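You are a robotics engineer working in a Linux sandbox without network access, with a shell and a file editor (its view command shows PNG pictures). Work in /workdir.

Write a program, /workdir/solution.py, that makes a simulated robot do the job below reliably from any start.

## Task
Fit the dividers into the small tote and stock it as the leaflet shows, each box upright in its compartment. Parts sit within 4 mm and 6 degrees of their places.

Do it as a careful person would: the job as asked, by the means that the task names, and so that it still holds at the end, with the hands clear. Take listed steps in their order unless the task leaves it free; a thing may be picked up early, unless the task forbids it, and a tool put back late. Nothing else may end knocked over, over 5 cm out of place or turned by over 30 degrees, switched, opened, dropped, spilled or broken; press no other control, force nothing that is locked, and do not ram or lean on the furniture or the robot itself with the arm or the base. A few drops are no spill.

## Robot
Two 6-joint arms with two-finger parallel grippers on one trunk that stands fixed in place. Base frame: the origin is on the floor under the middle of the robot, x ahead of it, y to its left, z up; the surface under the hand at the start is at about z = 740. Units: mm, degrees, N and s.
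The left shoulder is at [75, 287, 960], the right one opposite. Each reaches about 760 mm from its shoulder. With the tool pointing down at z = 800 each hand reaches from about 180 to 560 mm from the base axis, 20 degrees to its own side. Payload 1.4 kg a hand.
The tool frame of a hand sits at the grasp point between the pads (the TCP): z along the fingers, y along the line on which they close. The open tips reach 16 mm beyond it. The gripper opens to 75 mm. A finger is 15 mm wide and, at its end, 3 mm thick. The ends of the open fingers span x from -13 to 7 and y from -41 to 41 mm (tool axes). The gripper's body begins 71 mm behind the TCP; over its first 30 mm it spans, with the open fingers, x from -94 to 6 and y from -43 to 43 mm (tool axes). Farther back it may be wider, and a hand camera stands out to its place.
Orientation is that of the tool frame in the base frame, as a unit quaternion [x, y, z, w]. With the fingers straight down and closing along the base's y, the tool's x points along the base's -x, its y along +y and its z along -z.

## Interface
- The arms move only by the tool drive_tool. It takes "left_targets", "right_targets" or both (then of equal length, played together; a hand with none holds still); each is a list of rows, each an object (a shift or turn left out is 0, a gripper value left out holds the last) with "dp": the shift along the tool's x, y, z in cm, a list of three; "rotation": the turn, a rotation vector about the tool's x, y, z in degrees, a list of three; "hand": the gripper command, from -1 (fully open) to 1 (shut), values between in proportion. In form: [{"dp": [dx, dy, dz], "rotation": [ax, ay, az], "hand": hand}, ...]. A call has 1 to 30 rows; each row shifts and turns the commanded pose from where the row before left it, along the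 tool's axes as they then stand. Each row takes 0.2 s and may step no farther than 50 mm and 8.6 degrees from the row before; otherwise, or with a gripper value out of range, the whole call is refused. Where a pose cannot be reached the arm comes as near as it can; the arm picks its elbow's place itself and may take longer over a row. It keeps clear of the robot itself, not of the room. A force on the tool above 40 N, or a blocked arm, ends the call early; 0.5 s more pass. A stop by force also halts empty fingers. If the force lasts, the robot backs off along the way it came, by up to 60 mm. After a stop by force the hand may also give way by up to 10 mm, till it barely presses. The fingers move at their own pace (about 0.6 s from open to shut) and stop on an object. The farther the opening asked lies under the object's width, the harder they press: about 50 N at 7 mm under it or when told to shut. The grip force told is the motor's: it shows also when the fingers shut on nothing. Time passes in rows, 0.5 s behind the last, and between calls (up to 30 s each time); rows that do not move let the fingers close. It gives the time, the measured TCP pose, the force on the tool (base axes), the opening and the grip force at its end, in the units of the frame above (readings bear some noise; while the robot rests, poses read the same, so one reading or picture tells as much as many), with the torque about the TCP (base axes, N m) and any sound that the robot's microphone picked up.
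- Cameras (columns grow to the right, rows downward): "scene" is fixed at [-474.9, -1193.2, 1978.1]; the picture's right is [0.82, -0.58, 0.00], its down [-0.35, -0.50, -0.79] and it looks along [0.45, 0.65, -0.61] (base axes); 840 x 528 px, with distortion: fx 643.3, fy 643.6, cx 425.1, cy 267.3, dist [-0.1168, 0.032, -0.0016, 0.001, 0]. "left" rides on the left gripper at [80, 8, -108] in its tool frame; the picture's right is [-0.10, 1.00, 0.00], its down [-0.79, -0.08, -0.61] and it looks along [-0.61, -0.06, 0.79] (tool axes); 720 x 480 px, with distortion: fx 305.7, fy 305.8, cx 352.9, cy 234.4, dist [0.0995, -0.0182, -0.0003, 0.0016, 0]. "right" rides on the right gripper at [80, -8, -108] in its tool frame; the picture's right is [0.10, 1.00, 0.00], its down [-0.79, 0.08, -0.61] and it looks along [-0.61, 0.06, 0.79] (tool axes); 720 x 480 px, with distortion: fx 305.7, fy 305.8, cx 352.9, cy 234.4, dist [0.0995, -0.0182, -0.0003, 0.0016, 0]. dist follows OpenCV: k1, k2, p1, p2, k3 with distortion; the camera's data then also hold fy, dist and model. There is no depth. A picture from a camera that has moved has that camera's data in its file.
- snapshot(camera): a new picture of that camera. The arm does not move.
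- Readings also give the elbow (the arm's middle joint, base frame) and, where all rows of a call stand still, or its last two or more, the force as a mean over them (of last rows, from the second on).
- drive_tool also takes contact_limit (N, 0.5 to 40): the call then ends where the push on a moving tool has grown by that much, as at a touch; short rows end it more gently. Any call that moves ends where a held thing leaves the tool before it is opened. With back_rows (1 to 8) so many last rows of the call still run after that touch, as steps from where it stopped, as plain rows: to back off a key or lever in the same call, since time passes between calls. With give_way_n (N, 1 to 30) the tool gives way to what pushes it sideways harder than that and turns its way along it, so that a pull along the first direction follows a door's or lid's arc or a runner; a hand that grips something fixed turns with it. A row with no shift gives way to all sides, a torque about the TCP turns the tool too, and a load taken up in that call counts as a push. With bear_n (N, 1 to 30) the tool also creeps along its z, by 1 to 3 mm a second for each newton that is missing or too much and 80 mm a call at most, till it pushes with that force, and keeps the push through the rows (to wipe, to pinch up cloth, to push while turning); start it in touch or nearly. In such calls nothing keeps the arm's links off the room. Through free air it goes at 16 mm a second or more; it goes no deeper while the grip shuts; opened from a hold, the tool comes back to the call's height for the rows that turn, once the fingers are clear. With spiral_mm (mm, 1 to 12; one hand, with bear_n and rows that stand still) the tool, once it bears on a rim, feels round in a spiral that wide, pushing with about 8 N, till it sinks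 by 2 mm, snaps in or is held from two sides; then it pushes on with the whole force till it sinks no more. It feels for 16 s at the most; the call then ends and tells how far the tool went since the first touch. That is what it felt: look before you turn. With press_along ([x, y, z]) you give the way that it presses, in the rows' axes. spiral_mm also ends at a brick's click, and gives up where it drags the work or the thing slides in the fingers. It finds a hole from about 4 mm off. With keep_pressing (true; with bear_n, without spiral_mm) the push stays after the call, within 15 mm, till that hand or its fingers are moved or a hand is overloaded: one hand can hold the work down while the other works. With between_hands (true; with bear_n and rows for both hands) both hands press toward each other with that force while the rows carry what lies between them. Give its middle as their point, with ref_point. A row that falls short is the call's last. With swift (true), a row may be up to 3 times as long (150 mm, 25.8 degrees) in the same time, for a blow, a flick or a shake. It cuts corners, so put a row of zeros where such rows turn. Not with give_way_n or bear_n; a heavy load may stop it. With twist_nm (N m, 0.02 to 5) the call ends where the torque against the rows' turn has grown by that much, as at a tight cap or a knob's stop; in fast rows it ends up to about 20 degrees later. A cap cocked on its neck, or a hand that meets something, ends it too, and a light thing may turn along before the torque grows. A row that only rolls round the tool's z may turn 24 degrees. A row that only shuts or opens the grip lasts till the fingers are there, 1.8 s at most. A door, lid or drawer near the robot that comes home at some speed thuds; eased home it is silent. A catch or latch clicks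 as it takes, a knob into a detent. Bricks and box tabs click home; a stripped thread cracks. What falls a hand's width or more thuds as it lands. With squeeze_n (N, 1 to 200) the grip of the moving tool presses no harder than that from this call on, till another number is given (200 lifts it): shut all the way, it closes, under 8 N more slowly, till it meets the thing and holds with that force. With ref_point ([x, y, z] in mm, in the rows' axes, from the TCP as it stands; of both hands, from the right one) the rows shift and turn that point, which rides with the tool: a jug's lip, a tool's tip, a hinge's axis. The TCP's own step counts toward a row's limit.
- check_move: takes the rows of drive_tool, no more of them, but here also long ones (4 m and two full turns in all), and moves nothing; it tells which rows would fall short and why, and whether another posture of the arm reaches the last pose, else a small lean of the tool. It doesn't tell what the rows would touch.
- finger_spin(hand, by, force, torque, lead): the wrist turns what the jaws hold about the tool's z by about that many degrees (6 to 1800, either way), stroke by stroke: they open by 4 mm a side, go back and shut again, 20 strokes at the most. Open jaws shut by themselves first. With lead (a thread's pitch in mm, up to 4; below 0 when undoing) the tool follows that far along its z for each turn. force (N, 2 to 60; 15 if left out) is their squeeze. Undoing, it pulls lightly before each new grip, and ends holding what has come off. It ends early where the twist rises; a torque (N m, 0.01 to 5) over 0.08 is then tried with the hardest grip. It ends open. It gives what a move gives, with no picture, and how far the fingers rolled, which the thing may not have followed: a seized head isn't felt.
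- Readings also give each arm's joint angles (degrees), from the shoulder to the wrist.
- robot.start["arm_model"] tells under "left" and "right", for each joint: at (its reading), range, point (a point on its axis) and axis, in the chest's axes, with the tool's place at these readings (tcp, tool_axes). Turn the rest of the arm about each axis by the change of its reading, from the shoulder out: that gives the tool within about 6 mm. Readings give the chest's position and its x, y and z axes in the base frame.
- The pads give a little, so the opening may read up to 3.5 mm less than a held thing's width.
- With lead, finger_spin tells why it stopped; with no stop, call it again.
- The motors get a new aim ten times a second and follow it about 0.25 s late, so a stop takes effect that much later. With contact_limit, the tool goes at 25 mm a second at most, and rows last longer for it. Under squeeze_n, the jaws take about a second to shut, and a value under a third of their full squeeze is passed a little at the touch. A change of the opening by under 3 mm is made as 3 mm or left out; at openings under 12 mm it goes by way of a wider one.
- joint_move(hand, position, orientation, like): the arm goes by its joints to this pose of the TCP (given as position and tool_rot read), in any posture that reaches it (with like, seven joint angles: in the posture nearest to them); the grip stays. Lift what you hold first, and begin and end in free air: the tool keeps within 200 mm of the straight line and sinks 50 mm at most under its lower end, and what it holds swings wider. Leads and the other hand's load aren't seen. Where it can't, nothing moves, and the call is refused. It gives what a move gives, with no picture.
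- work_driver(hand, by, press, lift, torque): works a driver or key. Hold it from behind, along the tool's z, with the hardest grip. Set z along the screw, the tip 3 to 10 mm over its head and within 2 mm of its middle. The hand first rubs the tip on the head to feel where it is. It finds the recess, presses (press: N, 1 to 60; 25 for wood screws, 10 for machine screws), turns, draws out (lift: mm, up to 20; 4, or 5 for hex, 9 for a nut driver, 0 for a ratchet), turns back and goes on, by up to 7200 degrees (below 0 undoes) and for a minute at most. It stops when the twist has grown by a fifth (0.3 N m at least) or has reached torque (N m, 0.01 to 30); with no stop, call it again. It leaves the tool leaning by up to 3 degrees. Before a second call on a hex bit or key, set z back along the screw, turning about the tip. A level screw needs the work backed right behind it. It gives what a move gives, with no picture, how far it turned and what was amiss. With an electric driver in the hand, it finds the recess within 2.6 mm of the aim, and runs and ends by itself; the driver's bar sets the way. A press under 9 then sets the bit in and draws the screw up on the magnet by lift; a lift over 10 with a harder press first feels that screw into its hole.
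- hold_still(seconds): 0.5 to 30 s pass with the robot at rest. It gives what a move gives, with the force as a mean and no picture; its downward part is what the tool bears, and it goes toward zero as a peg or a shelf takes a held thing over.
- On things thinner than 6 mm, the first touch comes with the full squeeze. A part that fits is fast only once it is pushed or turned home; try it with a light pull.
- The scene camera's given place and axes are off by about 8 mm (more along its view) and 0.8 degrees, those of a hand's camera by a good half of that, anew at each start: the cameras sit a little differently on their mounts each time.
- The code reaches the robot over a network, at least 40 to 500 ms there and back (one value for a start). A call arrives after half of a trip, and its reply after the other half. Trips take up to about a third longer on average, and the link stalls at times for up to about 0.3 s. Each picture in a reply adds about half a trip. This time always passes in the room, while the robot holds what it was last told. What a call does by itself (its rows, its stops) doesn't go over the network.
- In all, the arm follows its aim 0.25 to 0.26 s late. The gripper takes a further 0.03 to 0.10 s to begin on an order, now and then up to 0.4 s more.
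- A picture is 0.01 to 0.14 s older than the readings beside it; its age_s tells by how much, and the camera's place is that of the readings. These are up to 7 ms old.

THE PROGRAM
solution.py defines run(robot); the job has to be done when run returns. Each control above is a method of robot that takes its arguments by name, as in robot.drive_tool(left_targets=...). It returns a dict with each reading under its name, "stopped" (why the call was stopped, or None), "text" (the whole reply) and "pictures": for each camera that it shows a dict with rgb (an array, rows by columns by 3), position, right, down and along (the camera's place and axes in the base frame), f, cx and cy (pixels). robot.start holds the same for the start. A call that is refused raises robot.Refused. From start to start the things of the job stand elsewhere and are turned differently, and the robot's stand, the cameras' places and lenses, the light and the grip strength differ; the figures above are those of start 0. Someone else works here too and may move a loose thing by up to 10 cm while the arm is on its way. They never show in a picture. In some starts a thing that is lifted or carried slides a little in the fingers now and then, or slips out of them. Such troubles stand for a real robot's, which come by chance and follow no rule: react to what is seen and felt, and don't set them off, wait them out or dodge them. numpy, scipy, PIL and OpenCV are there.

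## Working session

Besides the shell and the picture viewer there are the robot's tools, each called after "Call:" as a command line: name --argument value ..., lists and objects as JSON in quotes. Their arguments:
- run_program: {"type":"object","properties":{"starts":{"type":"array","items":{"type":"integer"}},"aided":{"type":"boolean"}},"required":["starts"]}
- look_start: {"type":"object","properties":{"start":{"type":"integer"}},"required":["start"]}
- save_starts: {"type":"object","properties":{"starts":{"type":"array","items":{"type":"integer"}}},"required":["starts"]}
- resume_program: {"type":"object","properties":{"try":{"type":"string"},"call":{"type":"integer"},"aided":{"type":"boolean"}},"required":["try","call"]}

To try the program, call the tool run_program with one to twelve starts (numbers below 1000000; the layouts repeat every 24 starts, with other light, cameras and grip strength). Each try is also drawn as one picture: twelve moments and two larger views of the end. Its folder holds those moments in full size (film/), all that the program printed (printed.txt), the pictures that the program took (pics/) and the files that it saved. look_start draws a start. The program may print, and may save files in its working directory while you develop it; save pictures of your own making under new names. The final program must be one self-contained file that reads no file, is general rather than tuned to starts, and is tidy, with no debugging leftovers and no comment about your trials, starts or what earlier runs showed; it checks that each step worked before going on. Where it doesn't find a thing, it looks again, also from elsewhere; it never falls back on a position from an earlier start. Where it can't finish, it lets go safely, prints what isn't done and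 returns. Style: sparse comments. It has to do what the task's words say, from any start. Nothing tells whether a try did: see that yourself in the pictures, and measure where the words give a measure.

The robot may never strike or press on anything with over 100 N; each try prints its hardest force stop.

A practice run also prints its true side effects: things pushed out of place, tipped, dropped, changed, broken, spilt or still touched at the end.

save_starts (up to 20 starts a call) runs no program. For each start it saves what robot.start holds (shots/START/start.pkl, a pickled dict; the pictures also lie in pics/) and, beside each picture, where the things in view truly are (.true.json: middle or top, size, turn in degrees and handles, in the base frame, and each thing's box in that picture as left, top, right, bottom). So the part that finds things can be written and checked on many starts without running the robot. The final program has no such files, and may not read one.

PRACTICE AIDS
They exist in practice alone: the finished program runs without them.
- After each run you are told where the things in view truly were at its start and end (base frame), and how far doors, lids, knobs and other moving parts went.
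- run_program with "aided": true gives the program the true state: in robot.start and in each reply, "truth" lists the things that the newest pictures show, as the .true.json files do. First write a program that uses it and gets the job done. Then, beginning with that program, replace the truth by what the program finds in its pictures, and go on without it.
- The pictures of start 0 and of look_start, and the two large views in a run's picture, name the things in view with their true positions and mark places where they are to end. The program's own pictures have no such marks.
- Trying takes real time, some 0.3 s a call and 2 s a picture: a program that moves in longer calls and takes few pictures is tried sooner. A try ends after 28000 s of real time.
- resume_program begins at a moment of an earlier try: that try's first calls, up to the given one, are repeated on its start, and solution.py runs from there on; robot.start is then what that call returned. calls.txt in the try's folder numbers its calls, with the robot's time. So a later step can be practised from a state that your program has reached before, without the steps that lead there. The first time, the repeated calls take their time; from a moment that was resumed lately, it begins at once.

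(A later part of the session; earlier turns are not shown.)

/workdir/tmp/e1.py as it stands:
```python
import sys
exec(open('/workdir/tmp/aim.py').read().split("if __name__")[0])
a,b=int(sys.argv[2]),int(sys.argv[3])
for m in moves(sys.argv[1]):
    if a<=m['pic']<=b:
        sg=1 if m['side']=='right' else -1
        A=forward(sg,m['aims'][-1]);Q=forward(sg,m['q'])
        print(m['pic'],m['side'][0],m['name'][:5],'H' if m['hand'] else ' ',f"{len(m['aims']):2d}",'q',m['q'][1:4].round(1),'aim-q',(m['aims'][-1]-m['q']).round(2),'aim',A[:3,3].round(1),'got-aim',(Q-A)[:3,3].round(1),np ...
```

```bash
cd /workdir && for r in 115 108 98 104; do echo == $r; grep -E "MOVE|down|SET|steer|CORRECT" runs/019_start$r/log.txt | awk '/steer/{l=$0;next} /down \[/{print l; print; next} /SET/{print} /MOVE|CORRECT/{print substr($0,1,90)}' | grep -vE "MOVE (long|short)" | sed -e 's/  */ /g' | cut -c1-90 | paste - - - - | cut -c1-260 | sed -e 's/\t/ | /g' | head -24; done
```

```text
== 115
[144] MOVE blue right 9.27 [ 0. 0. 42.15 0. 160. 0. ] [ 560.63 -402.37 7 | [152] steer 0.62 [ 0.34 0.68 0.31 -0.15 0.13 0.09] | [152] down [ 1.25 0.84 0.61 0.27 -0.08 0.04] | [153] SET [1.23 0.87 0. 0. 0. 0.04]
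[153] MOVE pink right 52.93 [ 0. 0. 35.56 17.1 107.98 -12.2 ] [ 777.17 -319.16  | [161] steer 0.27 [ 0.5 0.22 -0.1 0.16 -0.02 0.03] | [161] down [-0.42 0.28 0.19 -0.02 -0.33 0.18] | [162] SET [0.22 0.84 0. 0. 0. 0.94]
[162] MOVE red right 8.16 [ 0. 0. 38.96 0. 136. 0. ] [ 456.85 -484.37 78 | [167] MOVE red right 8.16 [ 0. 0. 38.96 0. 136. 0. ] [ 467.91 -505.81 78 | [177] steer 0.78 [ 0.8 -0.13 1.38 0.03 -0.14 0.26] | [177] down [ 0.03 -0.77 0.2 0.04 -0.37 -0.1 ]
[178] SET [-1.6 -0.67 -0.82 -0.04 -0.12 0.02] | [178] MOVE pink left 4.84 [ 0. 0. 39.96 101.5 101.5 -41.01] [ 439.51 -179.41 78 | [188] steer 0.66 [-1.09 -0.08 -0.8 0.01 -0.08 0.04] | [188] down [ 5.55 -1.23 5.3 -0.32 -1.49 0.29]
[189] SET [ 4.03 -2.28 -0.67 0.03 -0.12 0.71] | [191] CORRECT pink 4.84 [ 4.54 -2.36 -0.95 -0.04 -0.15 0.52] | [195] steer 0.84 [ 0.79 0.76 0.48 -0.07 0.82 0.21] | [195] down [ 0.64 -1.03 0.08 -0.14 -0.24 -0.07]
[196] SET [ 1.38 -1.46 -0.74 0. -0.12 0.01] | [196] MOVE blue left 2.32 [ 0. 0. 41.99 0. 150. 0. ] [394.2 449.66 787.9 | [200] MOVE blue left 2.35 [ 0. 0. 41.99 0. 150. 0. ] [390.79 508.63 788.0 | [208] steer 0.79 [ 1.27 -0.52 0.78 -0.1 0.29 0.18]
[208] down [ 1.3 0.13 0.47 -0.18 -0.36 0.1 ] | [209] SET [ 2.03 -0.47 -0.38 0.02 0. 0.69] | [209] MOVE blue left 2.25 [ 0. 0. 41.99 0. 150. 0. ] [221.25 -99.16 788.  | [216] MOVE blue left 8.72 [ 0. 0. 42.15 116.4 -116.4 20.53] [195.29 -99.03
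[239] steer 0.73 [0.76 0.01 0.47 0.14 0.09 0.03] | [239] down [ 0.16 0.91 0.03 0.32 0.09 -0.21] | [240] SET [38.68 1.81 0. 0. 0. -0.32] | [241] MOVE blue left 2.25 [ 0. 0. 41.99 0. 150. 0. ] [316.12 241.67 788. 
[249] steer 0.44 [ 0.27 -0.53 -0.56 0.03 0.01 0.15] | [249] down [ 0.58 -0.95 0.54 -0.07 -0.23 0.04] | [250] SET [ 1.21 -0.92 -0.2 -0.01 -0.04 0.13] | [252] CORRECT blue 2.27 [ 2.89 -0.29 -0.72 0.08 -0.1 0.38]
[257] steer 0.54 [ 0.67 0.4 0.86 -0.08 0.21 -0.02] | [257] down [ 0.27 -0.78 -0.51 -0.06 -0.05 -0.13] | [258] SET [-0.08 -1.54 -0.38 0.04 -0.04 -0.26] | [258] MOVE red left 11.86 [ 0. 0. 37.04 92.1 92.1 -51.05] [693.18 361.12 785.8
[266] steer 0.89 [ 1.28 -0.67 1.3 0.17 0.04 0.1 ] | [266] down [ 2.01 -0.14 0.13 -0.26 -0.27 0.02] | [267] SET [ 3.31 0.41 -0.17 -0.03 -0.11 -0.07] | [269] CORRECT red 8.7 [ 4.19 0.3 -0.37 -0.04 -0.12 0.03]
[273] steer 0.96 [ 2.18 -0.93 0.97 0.08 -0.96 0.19] | [273] down [ 4.4 1.62 1.09 0.31 -0.94 0.04] | [274] SET [ 3.18 1.36 -0.36 -0.05 -0.07 0.14] | [276] CORRECT red 8.15 [ 3.52 1.37 -0.49 -0.02 -0.06 0.18]
[281] steer 0.69 [-0.86 0.27 0.86 0.02 0.58 -0.1 ] | [281] down [ 0.48 0.35 0.43 0.05 -0.16 0.01] | [282] SET [ 0.17 0.33 -0.24 -0.04 -0.07 -0.13] | [282] MOVE orange left 9.41 [ 0. 6. 37.59 106.02 106.02 -35.47] [ 298.14 -257. 
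[291] steer 0.88 [-0.15 0.86 0.97 -0.09 0.02 0.02] | [291] down [-0.15 0.14 0.4 -0.18 -0.03 0.09] | [292] SET [-0.92 0.5 -0.17 -0. -0.13 -0.08] | [294] CORRECT blue 2.25 [ 4.78 -0.72 -0.71 -0.06 -0.23 -2.11]
[299] steer 0.96 [ 1.44 -0.01 1.39 -0.02 0.18 -0.09] | [299] down [ 1.06 -1.57 0.6 -0.01 -0.33 -0.06] | [300] SET [ 2.17 -1.74 -0.29 0. 0.05 -0.14] | [300] MOVE purple left 3.67 [ 0. 0. 37.15 116.4 116.4 -20.53] [ 345.72 -135.38 
[309] steer 0.99 [ 0.28 -1.2 -0.04 0.13 -0.04 0.04] | [309] down [ 0.4 -0.19 -0.62 0.07 -0.19 -0. ] | [310] SET [ 0.58 -0.47 -0.43 0.02 0.02 -0.04] | [312] CORRECT blue 2.25 [ 2.29 -2.11 -0.65 -0.06 0.02 -0.18]
[317] steer 0.58 [ 0.1 -0.74 0.32 0.09 0.02 0.11] | [317] down [ 2.07 -1.29 0.05 0.02 -0.44 -0.16] | [318] SET [ 3.75 -1.27 -0.2 0.04 0.05 -0.02] | [320] CORRECT blue 2.25 [ 4.14 -1.23 -0.51 0.05 0.04 -0.05]
[325] steer 0.65 [-0.24 -0.78 0.79 0.01 -0.06 -0.07] | [325] down [ 1.59 0.22 0.45 -0.08 -0.37 0. ] | [326] SET [ 3.28 -0.53 -0.19 0.03 0.02 -0.13] | [326] MOVE orange right 13.8 [ 0. 0. 35.04 -92.1 92.1 51.05] [ 557.57 -221.82 
[331] MOVE orange right 13.8 [ 0. 0. 35.04 -92.1 92.1 51.05] [ 557.88 -221.95  | [342] steer 0.73 [-0.45 -0.35 -1.31 -0.01 -0.09 0.07] | [342] down [ 1.92 2.61 1.29 0.66 -0.6 -0.15] | [343] SET [ 2.9 2.1 -0.35 0.01 -0.31 -0.25]
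[345] CORRECT orange inf [ 2.44 1.74 -0.3 0.03 -0.24 -0.28] | [347] CORRECT orange inf [ 2.45 1.77 -0.31 0.04 -0.27 -0.29] | [349] CORRECT orange inf [ 2.37 1.69 -0.3 0.03 -0.27 -0.25] | [349] MOVE green right 9.74 [ -6. 0. 35.59 0. 143. 0. ] [ 658.57 -192.46 
[360] steer 0.75 [ 0.2 -0.95 -0.89 0.03 0. 0.2 ] | [360] down [-0.17 0.65 0.28 0.17 -0.09 -0.06] | [361] SET [-2.13 0.59 -0.29 -0.01 -0.1 -0.13] | [361] MOVE purple right 5.97 [ 0. 0. 36.59 0. 143. 0. ] [ 509.19 -306.82 
[372] steer 0.92 [ 0.13 1.06 -0.91 -0.21 -0.05 0.16] | [372] down [ 2.22 1.82 0.95 0.46 -0.44 0.03] | [373] SET [ 1.84 1.47 -0.07 0. -0.06 -0.11] | [373] MOVE green right 5.65 [ 0. 0. 35.81 0. 170. 0. ] [ 300.4 -475.39 
[383] steer 0.52 [ 0.6 0.02 0.14 0.03 -0.01 -0.01] | [383] down [ 0.44 0.73 -0.87 0.05 -0.14 0.09] | [384] SET [-0.14 0.21 -0.26 -0.01 0.03 -0.07] | 
== 108
[184] MOVE red right 5.39 [ 0. 0. 39.99 0. 150. 0. ] [ 328.98 -561.81 78 | [199] steer 1.78 [ 0.14 -2.29 -0.05 0.13 -0.08 0.15] | [199] down [-1.18 -1.1 -0.5 -0.14 0.17 0.02] | [200] SET [-3.32 -0.78 -0.55 -0.01 0.06 -0.11]
[202] CORRECT red 9.16 [-3.5 -0.8 -0.41 -0.07 0.05 -0.26] | [206] steer 0.6 [-0.45 0.38 -0.51 -0.12 0.61 -0.16] | [206] down [ 2.35 1.87 0.27 0.05 -0.46 0.17] | [207] SET [ 1.9 1.36 -0.59 -0.01 -0.03 0.3 ]
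[207] MOVE blue right 4.84 [ 0. 0. 40.96 -101.5 101.5 41.01] [331.91 113.0 | [217] steer 0.87 [ 1.36 0.24 0.15 -0.02 0.12 -0.22] | [217] down [ 2.01 1.38 0.48 0.28 -0.3 0.08] | [218] SET [ 1.01 1.45 -0.47 0.04 -0.04 -0.38]
[218] MOVE blue right 3.42 [ 0. 0. 41.59 0. 143. 0. ] [ 382.7 -458.9 7 | [227] steer 0.7 [ 1.08 -0.41 0.92 -0.06 0.13 -0.02] | [227] down [ 0.61 1.49 0.33 0.09 -0.23 -0.16] | [228] SET [ 0.68 -0.09 -0.56 -0.02 -0.03 -0.5 ]
[228] MOVE pink right 3.42 [ 0. 0. 40.59 106.02 106.02 -35.47] [ 588.73 -463.75 7 | [238] steer 0.24 [-0.35 -0.31 -0.33 0.1 -0.08 0.14] | [238] down [ 0.38 0.83 0.41 0.02 -0.29 0.18] | [239] SET [-0.82 0.3 -0.5 -0.01 -0.11 0.18]
[239] MOVE orange right 7.64 [ 0. 0. 37.99 0. 150. 0. ] [ 414.61 -319.89  | [250] steer 0.56 [ 0.25 -0.75 -0.32 -0.01 -0.14 0.2 ] | [250] down [ 0.55 0.05 0.32 0.17 -0.17 0.08] | [251] SET [-1.27 0.43 -0.18 -0.01 -0.14 -0.06]
[251] MOVE red right 6.99 [ 0. 0. 39.59 -106.02 106.02 35.47] [431.27 152.87 | [259] steer 0.61 [ 0.75 -0.31 -0.24 0.1 -0.02 0.11] | [259] down [-0.77 0.17 0.29 0.15 0.01 0.17] | [260] SET [-2.13 1.67 -0.32 -0.05 -0.12 0.46]
[260] MOVE purple right 4.82 [ -6. 0. 37.15 0. 160. 0. ] [ 290.54 -472.63  | [268] steer 0.61 [ 0.96 0.4 0.77 -0.04 -0.04 -0.06] | [268] down [ 0.82 -0.09 0.48 0.14 -0.11 -0.06] | [269] SET [ 0.16 -0.78 -0.31 -0. -0.01 -0.29]
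[271] CORRECT red 4.11 [-2.48 1.69 -0.39 0. 0.03 0.52] | [276] steer 0.49 [ 0.5 -0.13 -0.63 0.04 -0.02 0.14] | [276] down [ 1.02 0.33 0.23 0.17 -0.27 0.04] | [277] SET [-2.28 -1.38 -0.31 0.01 0.02 -0.17]
[277] MOVE purple right 8.05 [ 0. 0. 35.96 0. 136. 0. ] [ 682.35 -384.89  | [288] steer 0.58 [ 0.88 0.33 0.06 -0.04 0.01 -0.03] | [288] down [ 0.59 0.04 0.48 0.07 -0.19 -0.02] | [289] SET [-0.18 0.15 -0.32 -0.04 -0.17 -0.37]
[289] MOVE green right 6.84 [ 0. 0. 35.99 -110.4 110.4 29.58] [ 546.83 -55 | [298] steer 0.62 [ 0.75 -0.47 -0.25 -0.04 -0.03 0.07] | [298] down [ 1.34 -0.05 0.3 0.16 -0.13 -0.01] | [299] SET [ 0.37 -0.83 -0.33 -0.02 -0.05 -0.32]
[299] MOVE orange right 6.39 [ 0. 0. 38.15 116.4 116.4 -20.53] [ 565. -321.28  | [308] steer 0.57 [-0.63 -0.43 -0.97 -0.04 -0.19 0.21] | [308] down [ 0.44 0.03 0.39 -0.07 -0.07 0.14] | [309] SET [-0.9 -0.12 -0.11 0. -0.06 0.02]
[309] MOVE green right 5.4 [ 0. 0. 35. 0. 180. 0.] [ 279.62 -352.51 781.97 -0.0 | [319] steer 1.16 [ 1.17 -0.61 1.02 -0.02 0.36 0.03] | [319] down [-1.95 -0.62 -0.5 -0.02 0.22 -0.03] | [320] SET [-1.77 -0.09 -0.18 -0. 0.05 -0.06]
== 98
[219] MOVE blue right 9.25 [ 0. 0. 41. 0. 180. 0.] [ 459.44 -209.48 787.95 -0.1 | [227] steer 0.26 [-0.02 0.26 -0.22 -0.15 0.02 -0.14] | [227] down [-0.51 0.42 0. 0.18 0.02 0.22] | [228] SET [-0.76 0.58 0. 0. 0. 0.18]
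[228] MOVE orange right 19.72 [ 0. 0. 37.99 0. 150. 0. ] [ 579.75 -155.71 | [239] steer 0.3 [ 0.41 -0.15 -0.01 0.15 0.01 0. ] | [239] down [ 0.57 0.69 0.19 0.12 -0.1 -0.07] | [240] SET [ 0.47 0.47 0. 0. 0. -0.09]
[240] MOVE pink right 11.35 [ 0. 0. 39.1 0. 129. 0. ] [ 685.74 -217.95 786.73 | [252] steer 1.84 [ 2.23 0.08 -0.73 -0.01 0.09 -0.16] | [252] down [ 1.72 1.18 0.2 0.39 -0.46 -0.15] | [253] SET [-0.19 2.05 -0.63 -0. -0.26 -0.23]
[253] MOVE red right 8.17 [ 0. 0. 38.96 -101.5 101.5 41.01] [ 273.65 -127. | [262] steer 0.73 [ 1.06 0.87 -0.29 -0.06 -0.08 -0.04] | [262] down [ 4.14 2.72 1.92 0.42 -1.16 -0.07] | [263] SET [ 3.97 2.96 -0.72 -0.05 -0.14 -0.71]
[265] CORRECT red 9.81 [ 3.66 3.06 -0.58 -0.05 -0.12 -0.83] | [270] steer 0.88 [-0.32 1. -0.44 -0.23 0.11 0.05] | [270] down [ 1.81 -0.04 0.11 0.13 -0.44 -0.04] | [271] SET [ 0.54 0.07 -0.55 -0.02 -0.16 -0.47]
[271] MOVE blue left 3.03 [ 0. 0. 41.99 0. 150. 0. ] [365.47 395.14 787.9 | [279] steer 0.45 [-0.52 -0.13 -0.74 0.09 0.05 -0.05] | [279] down [ 1.7 -0.08 -0.21 -0.12 -0.28 0.05] | [280] SET [ 1.7 0.47 -0.49 0.02 -0.04 0.04]
[280] MOVE blue left 2.25 [ 0. 0. 41.99 0. 150. 0. ] [279.6 0.47 788.  | [288] steer 0.31 [ 0.08 -0.37 0.47 0.02 0.11 -0.05] | [288] down [ 1.36 -0.35 -0.27 -0.05 -0.23 0.04] | [289] SET [ 2.21 0.25 -0.5 0. -0.03 0.32]
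[289] MOVE orange left 8.82 [ 0. 0. 37.59 106.02 106.02 -35.47] [ 459.86 -119.37  | [297] steer 0.68 [-0.4 -0.07 0.49 0.12 -0.23 -0.05] | [297] down [ 1.9 0.15 -0.33 0. -0.5 0.07] | [298] SET [ 1.42 -0.69 -0.16 0.01 -0.09 0.24]
[298] MOVE red left 6.43 [ -6. 0. 39.99 0. 150. 0. ] [381.64 532.56 785.96 | [308] steer 0.23 [ 0.15 0.11 -0.08 -0.16 -0.03 0.19] | [308] down [ 1.11 -0.61 0.44 -0.04 -0.28 -0.04] | [309] SET [ 1.6 -0.39 -0.27 -0.03 -0.08 -0.04]
[309] MOVE purple left 6.44 [ 0. 0. 36.59 106.02 106.02 -35.47] [ 290.84 -241.83  | [318] steer 0.75 [-0.07 -0.89 0.92 0.1 -0.15 0.04] | [318] down [ 1.5 0.08 -0.11 -0.1 -0.31 -0.04] | [319] SET [ 2.12 -0.44 -0.49 -0. -0.05 0.29]
[319] MOVE orange right 12.4 [ 0. 0. 38.15 116.4 116.4 -20.53] [ 570.86 -362.26  | [328] steer 0.88 [ 0.66 0.64 -0.36 -0.07 0.06 0.05] | [328] down [ 0.93 0.73 0.2 0.18 -0.1 -0. ] | [329] SET [ 0.77 0.66 0. 0. 0. -0.04]
[329] MOVE purple right 11.8 [ 0. 0. 34.04 0. 122. 0. ] [ 297.3 -344.56  | [337] steer 0.78 [ 1.31 0.37 -0.29 0.07 -0.07 -0.05] | [337] down [ 1.03 1.11 0.51 0.26 -0.32 -0.15] | [338] SET [ 0.26 1.02 -0.25 -0.06 -0.27 -0.73]
[338] MOVE green left 7.1 [ 0. 0. 35.99 110.4 110.4 -29.58] [ 362.56 -150.62 78 | [347] steer 0.57 [-0.35 -0.2 0.77 0.16 0.05 0.1 ] | [347] down [ 0.77 -0.75 -0.06 -0.02 -0.24 -0.07] | [348] SET [ 0.14 -0.75 -0.38 -0. 0.04 0.04]
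[348] MOVE green right 6.4 [ 0. 0. 36.15 0. 160. 0. ] [ 379.19 -294.9 7 | [357] steer 0.27 [ 0.42 -0.32 0.11 0.05 -0.15 -0.06] | [357] down [ 0.96 0.94 -0.42 0.19 -0.23 -0.07] | [358] SET [-0.95 1.75 -0.39 -0.06 -0. -0.22]
[358] MOVE orange left 5.4 [ 0. 0. 37. 0. 180. 0.] [279.63 -39.17 784. 0.  | [366] steer 0.55 [ 0.19 -0.11 1.1 -0.09 0. 0.18] | [366] down [ 1. 0.11 -1.09 -0.1 -0.08 -0.1 ] | [367] SET [ 0.4 -0.16 -0.29 0.03 -0.01 -0.22]
== 104
[215] MOVE pink right 18.61 [-12. 0. 39.1 0. 129. 0. ] [ 478.18 -261.75 786.93 | [225] steer 0.47 [ 0.16 0.61 -0.41 -0.16 -0.17 -0.03] | [225] down [-1.47 0.31 0.45 -0.03 -0.02 0.05] | [226] SET [-2.33 0.6 -0.64 -0.02 -0.23 0.13]
[226] MOVE red right 13.71 [ 0. 0. 38.1 0. 129. 0. ] [ 338.52 -383.69 785.97  | [235] steer 0.98 [-1.14 0.1 -1.69 -0.12 -0.14 0.06] | [235] down [ 1.28 -0.47 0.46 0.07 -0.16 -0. ] | [236] SET [ 0.19 0.6 -0.68 -0. -0.13 0.24]
[236] MOVE blue left 5.37 [ 0. 0. 40.96 -166.89 0. 67.43] [ 313.66 -271. | [244] steer 0.9 [-1.45 -0.28 -1.1 -0.04 -0.18 0.01] | [244] down [ 0.09 1.06 -1.21 0.06 0.12 0.05] | [245] SET [ 0.48 0.76 -0.8 -0.01 -0.03 -0.02]
[245] MOVE blue left 3.42 [ 0. 0. 41.59 -106.02 106.02 35.47] [641.25 381.44 | [254] steer 0.4 [-0.64 -0.3 -0.16 -0.14 -0.02 0.16] | [254] down [ 0.07 0.5 -0.88 0.04 0.16 0.05] | [255] SET [ 0.83 0.03 -0.45 0.1 0.11 0.21]
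[257] CORRECT pink 24.57 [-2.85 1.16 -0.6 -0.01 -0.23 -0.29] | [262] steer 0.91 [ 0.47 1.13 0.52 -0.17 0.2 -0.04] | [262] down [ 0.05 -0.79 0.42 0.03 -0.15 -0.08] | [263] SET [-1.41 -1.02 -0.77 -0.01 -0.16 -0.15]
[263] MOVE orange right 17.25 [ 0. 0. 33.78 -87.26 87.26 55.59] [ 686.18 -358.4  | [272] steer 0.75 [ 1.12 -0.29 -0.46 -0.18 0.02 0.08] | [272] down [ 2.61 1.96 1.67 0.52 -0.4 0. ] | [273] SET [ 0.96 1.33 -0.43 0.07 -0.35 -0.45]
[273] MOVE red right 12.01 [ 0. 0. 37.04 -157.43 0. 87.27] [353.65 258.8 | [282] steer 0.75 [ 1.22 -0.5 -0.29 -0.11 0.09 0.03] | [282] down [ 2.87 0.86 0.83 0.26 -0.8 0. ] | [283] SET [ 2.16 1.66 -0.42 0.01 -0.14 -0.19]
[283] MOVE purple left 8.48 [ 0. 0. 35.96 101.5 101.5 -41.01] [ 393.06 -186.34  | [291] steer 0.29 [-0.26 0.01 -0.57 0.04 0.15 0.05] | [291] down [ 1.88 -1.08 0.39 -0.23 -0.43 0.03] | [292] SET [ 2.77 -1.88 -0.38 0.1 -0.01 0.35]
[294] CORRECT purple 9.93 [ 2.75 -1.75 -0.48 0.14 -0. 0.46] | [308] steer 1.58 [-2.2 -1.32 0.04 -0.12 -0.02 0.06] | [308] down [ 0.35 -0.77 -0.01 -0.14 -0.04 -0.18] | [309] SET [ 1.74 0.56 0. 0. 0. -0.43]
[310] MOVE purple left 5.94 [ 0. 0. 36.99 0. 150. 0. ] [ 319.87 197.97  | [318] steer 0.89 [ 0.97 -0.15 1.52 -0.11 0.22 0.21] | [318] down [ 1. -0.41 -0.42 -0.01 -0.14 0.07] | [319] SET [ 1.66 -0.41 0.16 -0.02 0.08 -0.09]
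[321] CORRECT orange 10.95 [ 1.37 2.64 -0.37 -0.08 -0.38 -0.13] | [326] steer 0.6 [-0.85 -0.06 -0.89 -0.03 -0.04 -0.23] | [326] down [-0.39 -0.22 -0.94 0.08 0.01 0.15] | [327] SET [-1.26 -0.58 -0.33 0.02 -0.14 0.42]
[327] MOVE purple right 20.69 [ 0. 0. 37.15 0. 160. 0. ] [ 568.04 -268.92 | [335] steer 0.77 [ 0.87 -0.64 0.69 -0.01 0.07 -0.19] | [335] down [ 1.68 -0.55 0.44 -0.06 -0.3 -0.01] | [336] SET [ 0.75 1.43 0. 0. 0. -0.01]
[336] MOVE green right 24.46 [ 0. 12. 31.78 87.26 87.26 -55.59] [ 791.49 -340.42  | [369] steer 1.96 [ 3.64 -1.43 -0.8 0.01 0.71 -0.33] | [369] down [ 2.04 0.03 1.02 0.08 -0.53 -0.34] | [370] SET [ 0.92 -0.68 -0.25 0.01 -0.27 -0.5 ]
[372] CORRECT blue 3.42 [ 3.6 -0.51 -0.47 -0.01 -0.11 -1.03] | [377] steer 0.17 [-0.4 -0. -0. -0.14 0.14 0.1 ] | [377] down [ 1.84 -0.11 -0.52 -0.08 -0.22 0.18] | [378] SET [ 2.41 -0.38 -0.5 0.06 0.1 0.5 ]
[378] MOVE orange right 13.67 [ 0. 0. 36.1 0. 129. 0. ] [ 667.94 -178.81 783. | [387] steer 0.9 [ 1.66 -0.78 -0.13 -0.1 0.05 0.02] | [387] down [ 1.83 0.9 0.79 0.25 -0.41 -0.01] | [388] SET [-0.23 0.35 -0.16 -0.04 -0.26 -0.1 ]
[389] MOVE green right 7.65 [ 0. 0. 35.99 0. 150. 0. ] [ 521.72 -490.39  | [398] steer 0.95 [ 1.44 -0.12 0.4 -0.04 0.08 -0.09] | [398] down [ 2. 0.63 0.32 0.26 -0.3 0.02] | [399] SET [ 0.19 0.93 -0.33 -0. -0.03 -0.07]
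[399] MOVE purple right 6.92 [ 0. 0. 36.59 0. 143. 0. ] [ 481.45 -339.97  | [408] steer 0.23 [ 0.02 0.19 -0.47 -0.15 -0.18 0.12] | [408] down [ 0.5 0.06 0.35 0.11 -0.1 -0.06] | [409] SET [-0.1 -0.76 -0.18 0.03 -0.12 0.22]
```

```bash
cd /workdir && cat tmp/x_ident.py | head -60; OMP_NUM_THREADS=1 python tmp/e1.py 020_start2 0 9999 | awk '{print}' | grep -E " (21|joint|2[0-9]|30) q| joint" | cut -c1-150 | sed -n '20,110p'
```

```text
def _alt(a, rep, signs=(1, 1, -1, 1, 1, 1), rest=1):
    a = np.array(a) * (-1) ** np.arange(len(a))
    return np.outer([*np.repeat(a, rep), *[0] * rest], np.array([0.27, 0.85, 0.62, 0.5, 0.38, 0.35]) * signs)


_V = [_alt(np.linspace(2.4, 0.7, 20), 1), _alt(np.linspace(1.5, 0.6, 10), 2, rest=2), _alt(np.linspace(1.5, 0.6, 14), 2, rest=2),
      _alt(np.linspace(2.4, 0.7, 20), 1, (1, 1, 1, 1, 1, 1)), _alt(np.linspace(2.4, 0.7, 20), 1, (1, 1, -2, 1, 1, 1)),
      _alt(np.linspace(2.4, 0.3, 29), 1), _alt(np.linspace(1.3, 0.6, 9), 3, rest=3), _alt(np.linspace(1.5, 0.6, 14), 2, (1, 1, 1, 1, 1, 1), rest=2)]


def _do(self):
    rng = np.random.default_rng(1)
    for arm in self.arms:
        self.park(arm.partner)
        for q3 in (32, 42, 55):
            q0 = np.array([20, 75 - q3 / 2.2, q3, 0, 80, 10.0]); q0[3] = 160 - q0[1] - q0[2]
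            arm.drive([q0]); arm.resync()
            for rep in range(6):
                for D in _V:
                    arm.drive([q0 + rng.normal(size=6) * 1.0])
                    arm.drive(q0 + D)
        arm.drive([PARKED])


Job.do = _do
2 r drive   21 q [59.2 33.9 66.6] aim-q [ 0.16  1.24 -1.92  0.93  0.18  0.13] aim [552.3 -82.1 902.6] got-aim [-0.8 -1.4  2.3] [-8. -4. -2.] 121.8
2 r drive   22 q [59.7 33.1 67. ] aim-q [ 0.08  0.78 -1.1   0.53  0.1   0.04] aim [552.3 -82.1 902.6] got-aim [-0.4 -0.7  2. ] [6. 2. 2.] 127.6
2 r drive   30 q [60.1 34.1 66.5] aim-q [ 0.16  0.36 -2.07  1.08  0.12  0.05] aim [552.3 -82.1 902.6] got-aim [-1.5 -1.8 -6.3] [ 4.  2. -1.] 135.2
2 r drive   30 q [59.4 35.3 65.6] aim-q [ 0.24  1.05 -3.28  1.97  0.23  0.12] aim [552.3 -82.1 902.6] got-aim [-1.  -2.1 -5.5] [8. 2. 1.] 142.7
2 r drive   21 q [59.  34.5 66.2] aim-q [ 0.13  1.42 -2.5   1.36  0.24  0.27] aim [552.3 -82.1 902.6] got-aim [-0.9 -1.1  1.3] [-5. -2. -2.] 148.2
2 r drive   30 q [60.1 34.3 66.4] aim-q [ 0.02  0.33 -2.29  1.17  0.07  0.17] aim [552.3 -82.1 902.6] got-aim [-2.3 -1.  -7.6] [ 1. -0.  0.] 155.6
2 r drive   30 q [59.6 33.7 66.8] aim-q [ 0.17  0.89 -1.69  0.72  0.11  0.04] aim [552.3 -82.1 902.6] got-aim [-1.1 -1.8  0.1] [-5. -1. -2.] 163.1
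2 r drive   30 q [59.4 34.7 66.3] aim-q [ 0.24  1.03 -2.72  1.24  0.31  0.29] aim [552.3 -82.1 902.6] got-aim [-2.1 -2.4 -3.3] [-1. -1. -1.] 170.5
2 r drive   21 q [59.3 35.6 65.7] aim-q [ 0.32  1.16 -3.57  1.87  0.1   0.01] aim [552.3 -82.1 902.6] got-aim [-1.8 -3.5 -6.1] [-5. -2. -1.] 176.1
2 r drive   22 q [59.1 34.6 66.3] aim-q [ 0.09  1.36 -2.6   1.25  0.2   0.21] aim [552.3 -82.1 902.6] got-aim [-1.8 -1.1  0.2] [-4. -3. -1.] 181.8
2 r drive   30 q [59.1 33.8 66.5] aim-q [ 0.28  1.32 -1.84  1.03  0.1   0.24] aim [552.3 -82.1 902.6] got-aim [ 0.5 -2.5  3.4] [-5. -1. -1.] 189.3
2 r drive   30 q [59.9 33.4 66.5] aim-q [ 0.17  0.53 -1.44  1.01  0.09  0.09] aim [552.3 -82.1 902.6] got-aim [ 0.5 -1.3 -1.7] [6. 2. 1.] 196.7
2 r drive   21 q [59.1 34.4 66.4] aim-q [ 0.29  1.4  -2.38  1.13  0.27  0.19] aim [552.3 -82.1 902.6] got-aim [-0.9 -2.5  1.5] [-1.  1.  0.] 202.2
2 r drive   30 q [58.9 34.4 66.3] aim-q [ 0.19  1.57 -2.39  1.24  0.15  0.08] aim [552.3 -82.1 902.6] got-aim [-0.6 -1.7  3.1] [-8. -2. -2.] 209.8
2 r drive   30 q [59.5 33.7 66.7] aim-q [ 0.27  0.98 -1.68  0.85  0.31  0.22] aim [552.3 -82.1 902.6] got-aim [-0.3 -2.   1.2] [-4. -1. -1.] 217.2
2 r drive   30 q [59.1 34.5 66.4] aim-q [ 0.32  1.33 -2.48  1.13  0.28  0.26] aim [552.3 -82.1 902.6] got-aim [-1.2 -2.9  0.4] [-1.  0. -0.] 224.6
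2 r drive   21 q [58.8 36.4 65.4] aim-q [ 0.19  1.69 -4.39  2.13  0.22  0.21] aim [552.3 -82.1 902.6] got-aim [-3.5 -2.6 -5.2] [4. 1. 1.] 230.2
2 r drive   22 q [59.5 35.5 65.8] aim-q [ 0.21  0.95 -3.49  1.76  0.2   0.29] aim [552.3 -82.1 902.6] got-aim [-2.7 -2.6 -7.6] [4. 2. 1.] 236.1
2 r drive   30 q [59.3 35.3 65.6] aim-q [ 0.3   1.19 -3.27  1.97  0.34  0.3 ] aim [552.3 -82.1 902.6] got-aim [-0.7 -2.4 -4.2] [6. 2. 1.] 243.5
2 r drive   30 q [59.2 35.9 65.6] aim-q [ 0.28  1.27 -3.93  1.98  0.24  0.31] aim [552.3 -82.1 902.6] got-aim [-2.7 -3.2 -6.8] [2. 0. 1.] 250.9
2 r drive   21 q [58.8 35.1 65.9] aim-q [ 0.34  1.67 -3.07  1.68  0.3   0.09] aim [552.3 -82.1 902.6] got-aim [-0.5 -2.8  1. ] [1. 1. 1.] 256.6
2 r drive   30 q [59.4 34.8 66. ] aim-q [ 0.37  1.07 -2.78  1.55  0.3   0.16] aim [552.3 -82.1 902.6] got-aim [-0.6 -3.1 -3. ] [-2.  0.  0.] 264.1
2 r drive   30 q [58.8 35.4 65.9] aim-q [ 0.39  1.63 -3.4   1.66  0.3   0.29] aim [552.3 -82.1 902.6] got-aim [-1.5 -3.7 -1.1] [-1. -1. -1.] 271.6
2 r drive   30 q [59.1 35.7 65.6] aim-q [ 0.32  1.34 -3.71  1.95  0.43  0.31] aim [552.3 -82.1 902.6] got-aim [-2.  -2.9 -5. ] [4. 2. 1.] 279.1
2 r drive   21 q [59.2 36.4 65.3] aim-q [ 0.31  1.25 -4.36  2.2   0.39  0.38] aim [552.3 -82.1 902.6] got-aim [-3.3 -3.4 -8.9] [6. 2. 0.] 284.9
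2 r drive   22 q [58.6 36.4 65.5] aim-q [ 0.44  1.81 -4.4   2.08  0.17  0.33] aim [552.3 -82.1 902.6] got-aim [-2.6 -5.  -4.3] [4. 2. 0.] 290.7
2 r drive   30 q [58.6 37.1 64.9] aim-q [ 0.41  1.89 -5.08  2.63  0.3   0.42] aim [552.3 -82.1 902.6] got-aim [-2.8 -4.5 -6.7] [-2. -0. -2.] 298.1
2 r drive   30 q [58.8 35.7 65.7] aim-q [ 0.41  1.62 -3.67  1.88  0.3   0.41] aim [552.3 -82.1 902.6] got-aim [-1.4 -4.  -2.4] [-6. -2. -2.] 305.4
2 r drive   21 q [58.6 36.5 65.2] aim-q [ 0.38  1.86 -4.51  2.33  0.39  0.29] aim [552.3 -82.1 902.6] got-aim [-2.4 -3.7 -4.1] [3. 1. 1.] 311.0
2 r drive   30 q [58.4 36.7 65.1] aim-q [ 0.42  2.02 -4.69  2.49  0.35  0.21] aim [552.3 -82.1 902.6] got-aim [-2.  -4.  -3.5] [-3. -1. -1.] 318.4
2 r drive   30 q [58.9 36.4 65.5] aim-q [ 0.31  1.55 -4.38  2.08  0.31  0.39] aim [552.3 -82.1 902.6] got-aim [-3.4 -3.7 -6.5] [4. 1. 1.] 325.9
2 r drive   30 q [58.5 35.6 65.6] aim-q [ 0.44  1.99 -3.6   1.99  0.34  0.4 ] aim [552.3 -82.1 902.6] got-aim [-0.4 -3.8  1.3] [-8. -1. -2.] 333.4
2 r joint    1 q [56.4 42.6 61.8] aim-q [ 0.2  -0.47 -0.63  0.25  0.31  0.29] aim [545.3 -84.6 896.7] got-aim [-1.3 -1.8 -7.1] [-3. -1. -1.] 335.0
2 r drive   21 q [55.7 42.5 62.2] aim-q [-0.05  0.23 -0.53 -0.06  0.01 -0.04] aim [545.3 -84.6 896.7] got-aim [-2.  -0.2 -0.7] [-8. -3. -2.] 340.6
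2 r drive   22 q [55.6 43.  61.6] aim-q [-0.05  0.3  -1.01  0.48 -0.1   0.12] aim [545.3 -84.6 896.7] got-aim [-1.4 -0.4 -2.2] [-4. -1. -1.] 346.5
2 r drive   30 q [55.5 43.1 61.8] aim-q [ 0.01  0.41 -1.11  0.29 -0.01 -0.07] aim [545.3 -84.6 896.7] got-aim [-2.3 -0.9 -1.8] [-9. -3. -2.] 354.0
2 r drive   30 q [55.6 42.5 61.9] aim-q [-0.19  0.28 -0.51  0.19 -0.07 -0.22] aim [545.3 -84.6 896.7] got-aim [-1.4  1.3  0. ] [ 0. -0. -1.] 361.5
2 r drive   21 q [55.7 43.5 61.3] aim-q [ 0.04  0.23 -1.46  0.82  0.01 -0.01] aim [545.3 -84.6 896.7] got-aim [-1.6 -0.9 -4.8] [-4. -2. -2.] 367.1
2 r drive   30 q [55.9 43.4 61.1] aim-q [-0.04  0.02 -1.39  1.    0.    0.01] aim [545.3 -84.6 896.7] got-aim [-1.1  0.  -6.2] [ 1.  0. -0.] 374.5
2 r drive   30 q [55.4 42.9 61.7] aim-q [ 0.04  0.5  -0.93  0.36  0.01 -0.12] aim [545.3 -84.6 896.7] got-aim [-1.2 -0.7  0. ] [-0.  1. -0.] 382.0
2 r drive   30 q [56.1 42.6 61.4] aim-q [ 0.   -0.17 -0.61  0.66 -0.01  0.19] aim [545.3 -84.6 896.7] got-aim [ 0.3 -0.1 -4.2] [8. 3. 2.] 389.4
2 r drive   21 q [55.3 43.6 61.2] aim-q [-0.12  0.64 -1.6   0.87 -0.09 -0.08] aim [545.3 -84.6 896.7] got-aim [-1.9  0.3 -1.9] [-9. -3. -1.] 395.0
2 r drive   22 q [55.4 43.2 61.6] aim-q [ 0.03  0.54 -1.17  0.49 -0.01 -0.12] aim [545.3 -84.6 896.7] got-aim [-1.5 -0.8 -0.8] [-5. -3. -2.] 400.8
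2 r drive   30 q [55.7 43.2 61.7] aim-q [-0.01  0.25 -1.22  0.44  0.13  0.02] aim [545.3 -84.6 896.7] got-aim [-2.5 -0.4 -3.6] [-4. -1. -1.] 408.2
2 r drive   30 q [55.5 43.9 60.9] aim-q [-0.03  0.37 -1.92  1.2  -0.07 -0.09] aim [545.3 -84.6 896.7] got-aim [-1.7 -0.5 -5.7] [-2. -0.  0.] 415.7
2 r drive   21 q [55.2 43.8 61.1] aim-q [ 0.01  0.71 -1.8   1.02  0.   -0.07] aim [545.3 -84.6 896.7] got-aim [-1.6 -0.6 -2.2] [4. 0. 0.] 421.2
2 r drive   30 q [55.4 44.1 61. ] aim-q [-0.15  0.48 -2.1   1.1   0.   -0.03] aim [545.3 -84.6 896.7] got-aim [-3.2  0.3 -5.6] [-4. -2. -2.] 428.8
2 r drive   30 q [55.5 43.7 61.2] aim-q [ 0.08  0.41 -1.67  0.93  0.11 -0.  ] aim [545.3 -84.6 896.7] got-aim [-1.6 -1.  -4.1] [-2. -2. -1.] 436.2
2 r drive   30 q [55.6 43.5 60.9] aim-q [ 0.    0.31 -1.49  1.21  0.01 -0.13] aim [545.3 -84.6 896.7] got-aim [-0.2  0.  -4. ] [ 1. -0. -0.] 443.6
2 r drive   21 q [55.3 44.  60.8] aim-q [-0.18  0.61 -2.    1.28  0.   -0.28] aim [545.3 -84.6 896.7] got-aim [-2.1  1.2 -3.8] [-4. -3. -1.] 449.1
2 r drive   22 q [55.3 43.7 61.3] aim-q [-0.16  0.6  -1.69  0.83  0.01 -0.09] aim [545.3 -84.6 896.7] got-aim [-2.7  0.6 -2.7] [-4. -1. -2.] 454.9
2 r drive   30 q [54.7 44.7 60.6] aim-q [-0.13  1.17 -2.69  1.51  0.01 -0.1 ] aim [545.3 -84.6 896.7] got-aim [-2.9  0.3 -2.3] [-4. -1. -2.] 462.4
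2 r drive   30 q [54.8 44.7 60.7] aim-q [ 0.03  1.15 -2.71  1.43  0.09 -0.08] aim [545.3 -84.6 896.7] got-aim [-2.8 -0.9 -2.5] [2. 1. 0.] 469.8
2 r drive   21 q [54.9 44.4 60.6] aim-q [-0.03  1.03 -2.42  1.46  0.18 -0.07] aim [545.3 -84.6 896.7] got-aim [-2.1  0.1 -2. ] [-5. -1. -3.] 475.4
2 r drive   30 q [54.8 44.2 60.7] aim-q [-0.13  1.07 -2.21  1.4  -0.09 -0.2 ] aim [545.3 -84.6 896.7] got-aim [-1.6  0.6 -0.8] [-0. -0. -1.] 482.8
2 r drive   30 q [55.8 43.  61.4] aim-q [-0.07  0.1  -1.05  0.66  0.1  -0.01] aim [545.3 -84.6 896.7] got-aim [-1.4  0.5 -3.9] [4. 1. 1.] 490.2
2 r drive   30 q [55.4 44.3 60.6] aim-q [-0.19  0.56 -2.3   1.51  0.15 -0.12] aim [545.3 -84.6 896.7] got-aim [-2.6  1.5 -5.6] [6. 1. 1.] 497.6
2 r drive   21 q [55.1 43.4 61.3] aim-q [-0.12  0.81 -1.39  0.79  0.21 -0.01] aim [545.3 -84.6 896.7] got-aim [-1.6  1.2  0.8] [6. 1. 1.] 503.3
2 r drive   22 q [54.9 43.8 61. ] aim-q [ 0.07  0.97 -1.81  1.09  0.21 -0.09] aim [545.3 -84.6 896.7] got-aim [-1.1 -0.4  0.3] [-1. -1. -0.] 509.1
2 r drive   30 q [55.  44.  60.8] aim-q [-0.21  0.95 -1.99  1.29  0.01 -0.19] aim [545.3 -84.6 896.7] got-aim [-1.8  1.5 -0.8] [4. 1. 2.] 516.6
2 r drive   30 q [54.5 45.3 60.5] aim-q [-0.08  1.44 -3.35  1.63 -0.02 -0.22] aim [545.3 -84.6 896.7] got-aim [-4.3 -0.7 -3.1] [-2. -1. -0.] 524.0
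2 r drive   21 q [54.6 45.1 60.2] aim-q [-0.04  1.33 -3.1   1.87  0.11 -0.18] aim [545.3 -84.6 896.7] got-aim [-2.6 -0.1 -2.6] [-1. -0.  1.] 529.7
2 r drive   30 q [55.  44.4 60.6] aim-q [-0.09  0.91 -2.41  1.47  0.12 -0.03] aim [545.3 -84.6 896.7] got-aim [-2.3  0.4 -3.1] [6. 2. 1.] 537.1
2 r drive   30 q [54.8 44.4 60.9] aim-q [-0.09  1.13 -2.36  1.22  0.18 -0.14] aim [545.3 -84.6 896.7] got-aim [-2.9  0.5 -1. ] [-1.  0. -1.] 544.5
2 r drive   30 q [54.3 44.8 60.4] aim-q [-0.07  1.6  -2.8   1.7   0.21 -0.21] aim [545.3 -84.6 896.7] got-aim [-2.1  0.7  1.3] [7. 3. 2.] 551.9
2 r drive   21 q [54.7 45.2 60.1] aim-q [-0.21  1.22 -3.18  2.01 -0.07 -0.23] aim [545.3 -84.6 896.7] got-aim [-2.9  1.  -4. ] [9. 3. 1.] 557.5
2 r drive   22 q [54.9 44.3 60.6] aim-q [-0.22  0.99 -2.31  1.5   0.19 -0.15] aim [545.3 -84.6 896.7] got-aim [-2.3  2.  -1.8] [ 1.  0. -1.] 563.2
2 r drive   30 q [54.6 45.2 60.3] aim-q [-0.08  1.3  -3.25  1.75  0.19 -0.12] aim [545.3 -84.6 896.7] got-aim [-3.8  0.  -3.7] [-7. -3. -1.] 570.6
2 r drive   30 q [54.4 45.7 59.8] aim-q [-0.29  1.49 -3.71  2.28  0.09 -0.23] aim [545.3 -84.6 896.7] got-aim [-3.9  1.9 -4. ] [ 1.  0. -1.] 578.0
2 r drive   21 q [54.5 45.6 60. ] aim-q [-0.02  1.38 -3.61  2.09  0.09 -0.25] aim [545.3 -84.6 896.7] got-aim [-3.4 -0.6 -4.6] [-6. -2. -1.] 583.6
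2 r drive   30 q [54.6 45.8 60. ] aim-q [-0.08  1.34 -3.78  2.08 -0.01 -0.32] aim [545.3 -84.6 896.7] got-aim [-4.2 -0.6 -5.8] [-8. -3. -1.] 591.1
2 r drive   30 q [54.3 45.8 60. ] aim-q [-0.28  1.58 -3.83  2.06  0.11 -0.32] aim [545.3 -84.6 896.7] got-aim [-5.1  1.4 -3.9] [-4. -1. -2.] 598.5
2 r drive   30 q [54.1 46.2 59.4] aim-q [-0.07  1.82 -4.17  2.71  0.19 -0.09] aim [545.3 -84.6 896.7] got-aim [-2.8  0.3 -3.1] [2. 1. 0.] 605.9
2 r drive   22 q [54.5 46.4 59.5] aim-q [-0.21  1.42 -4.42  2.55  0.22 -0.08] aim [545.3 -84.6 896.7] got-aim [-5.4  0.8 -8. ] [-3. -1.  0.] 611.9
2 r drive   22 q [54.3 45.1 60.3] aim-q [-0.08  1.65 -3.13  1.79  0.12 -0.09] aim [545.3 -84.6 896.7] got-aim [-2.8  0.2  0. ] [1. 0. 1.] 617.6
2 r drive   30 q [54.5 45.1 60.3] aim-q [-0.05  1.37 -3.11  1.8  -0.07 -0.11] aim [545.3 -84.6 896.7] got-aim [-2.6 -0.6 -2.4] [4. 1. 1.] 625.0
2 r drive   30 q [54.5 45.6 59.9] aim-q [-0.04  1.43 -3.59  2.19  0.23 -0.19] aim [545.3 -84.6 896.7] got-aim [-3.1  0.1 -3.9] [4. 1. 2.] 632.6
2 r drive   21 q [53.8 46.6 59.3] aim-q [-0.07  2.1  -4.62  2.76  0.18 -0.3 ] aim [545.3 -84.6 896.7] got-aim [-4.   0.  -2.8] [-0. -1.  0.] 638.2
2 r drive   30 q [54.2 46.4 59.4] aim-q [-0.14  1.71 -4.37  2.71  0.1  -0.21] aim [545.3 -84.6 896.7] got-aim [-3.9  0.4 -5.1] [3. 0. 1.] 645.6
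2 r drive   30 q [54.2 45.4 60.2] aim-q [-0.11  1.67 -3.42  1.91  0.3  -0.16] aim [545.3 -84.6 896.7] got-aim [-3.7  0.7 -1. ] [-2. -1. -1.] 653.0
2 r drive   30 q [53.9 46.3 59.6] aim-q [-0.18  2.04 -4.29  2.49  0.23 -0.19] aim [545.3 -84.6 896.7] got-aim [-4.4  1.  -1.9] [-8. -3. -2.] 660.5
2 r joint    1 q [50.4 56.1 54.5] aim-q [-0.03 -0.42 -1.08  0.46  0.29 -0.19] aim [531.1 -89.8 887.2] got-aim [-3.6 -0.  -8.6] [-2. -1. -2.] 662.1
2 r drive   21 q [50.  55.5 54.6] aim-q [-0.02 -0.04 -0.52  0.42 -0.24  0.04] aim [531.1 -89.8 887.2] got-aim [-0.3 -0.7 -2.9] [5. 2. 1.] 667.6
2 r drive   22 q [50.  55.5 54.6] aim-q [ 0.02  0.04 -0.52  0.36  0.03  0.09] aim [531.1 -89.8 887.2] got-aim [-0.5 -0.4 -2.1] [-0. -0.  0.] 673.5
2 r drive   30 q [49.7 55.6 54.5] aim-q [ 0.1   0.3  -0.61  0.48 -0.21  0.08] aim [531.1 -89.8 887.2] got-aim [ 0.4 -1.5 -0.3] [ 2. -1. -1.] 681.1
2 r drive   30 q [49.9 55.5 54.7] aim-q [ 0.21  0.05 -0.49  0.28 -0.01 -0.03] aim [531.1 -89.8 887.2] got-aim [-0.1 -2.  -1.9] [4. 1. 0.] 688.5
2 r drive   21 q [50.2 55.6 54.7] aim-q [ 0.01 -0.2  -0.58  0.32  0.   -0.07] aim [531.1 -89.8 887.2] got-aim [-1.3 -0.5 -4.4] [5. 1. 1.] 694.1
2 r drive   30 q [50.  55.6 54.7] aim-q [-0.08 -0.05 -0.58  0.34 -0.02 -0.11] aim [531.1 -89.8 887.2] got-aim [-1.4  0.3 -3.1] [-4. -1. -1.] 701.6
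2 r drive   30 q [50.2 55.4 54.7] aim-q [-0.03 -0.18 -0.42  0.3   0.04 -0.03] aim [531.1 -89.8 887.2] got-aim [-0.9  0.1 -3.4] [1. 0. 1.] 709.0
2 r drive   30 q [50.1 54.8 54.8] aim-q [-0.21 -0.13  0.17  0.19 -0.02  0.03] aim [531.1 -89.8 887.2] got-aim [ 0.5  2.1 -0.1] [6. 2. 2.] 716.6
2 r drive   21 q [50.  55.2 54.8] aim-q [-0.01 -0.02 -0.19  0.23  0.08  0.12] aim [531.1 -89.8 887.2] got-aim [-0.   0.3 -0.9] [-2. -0. -0.] 722.2
```

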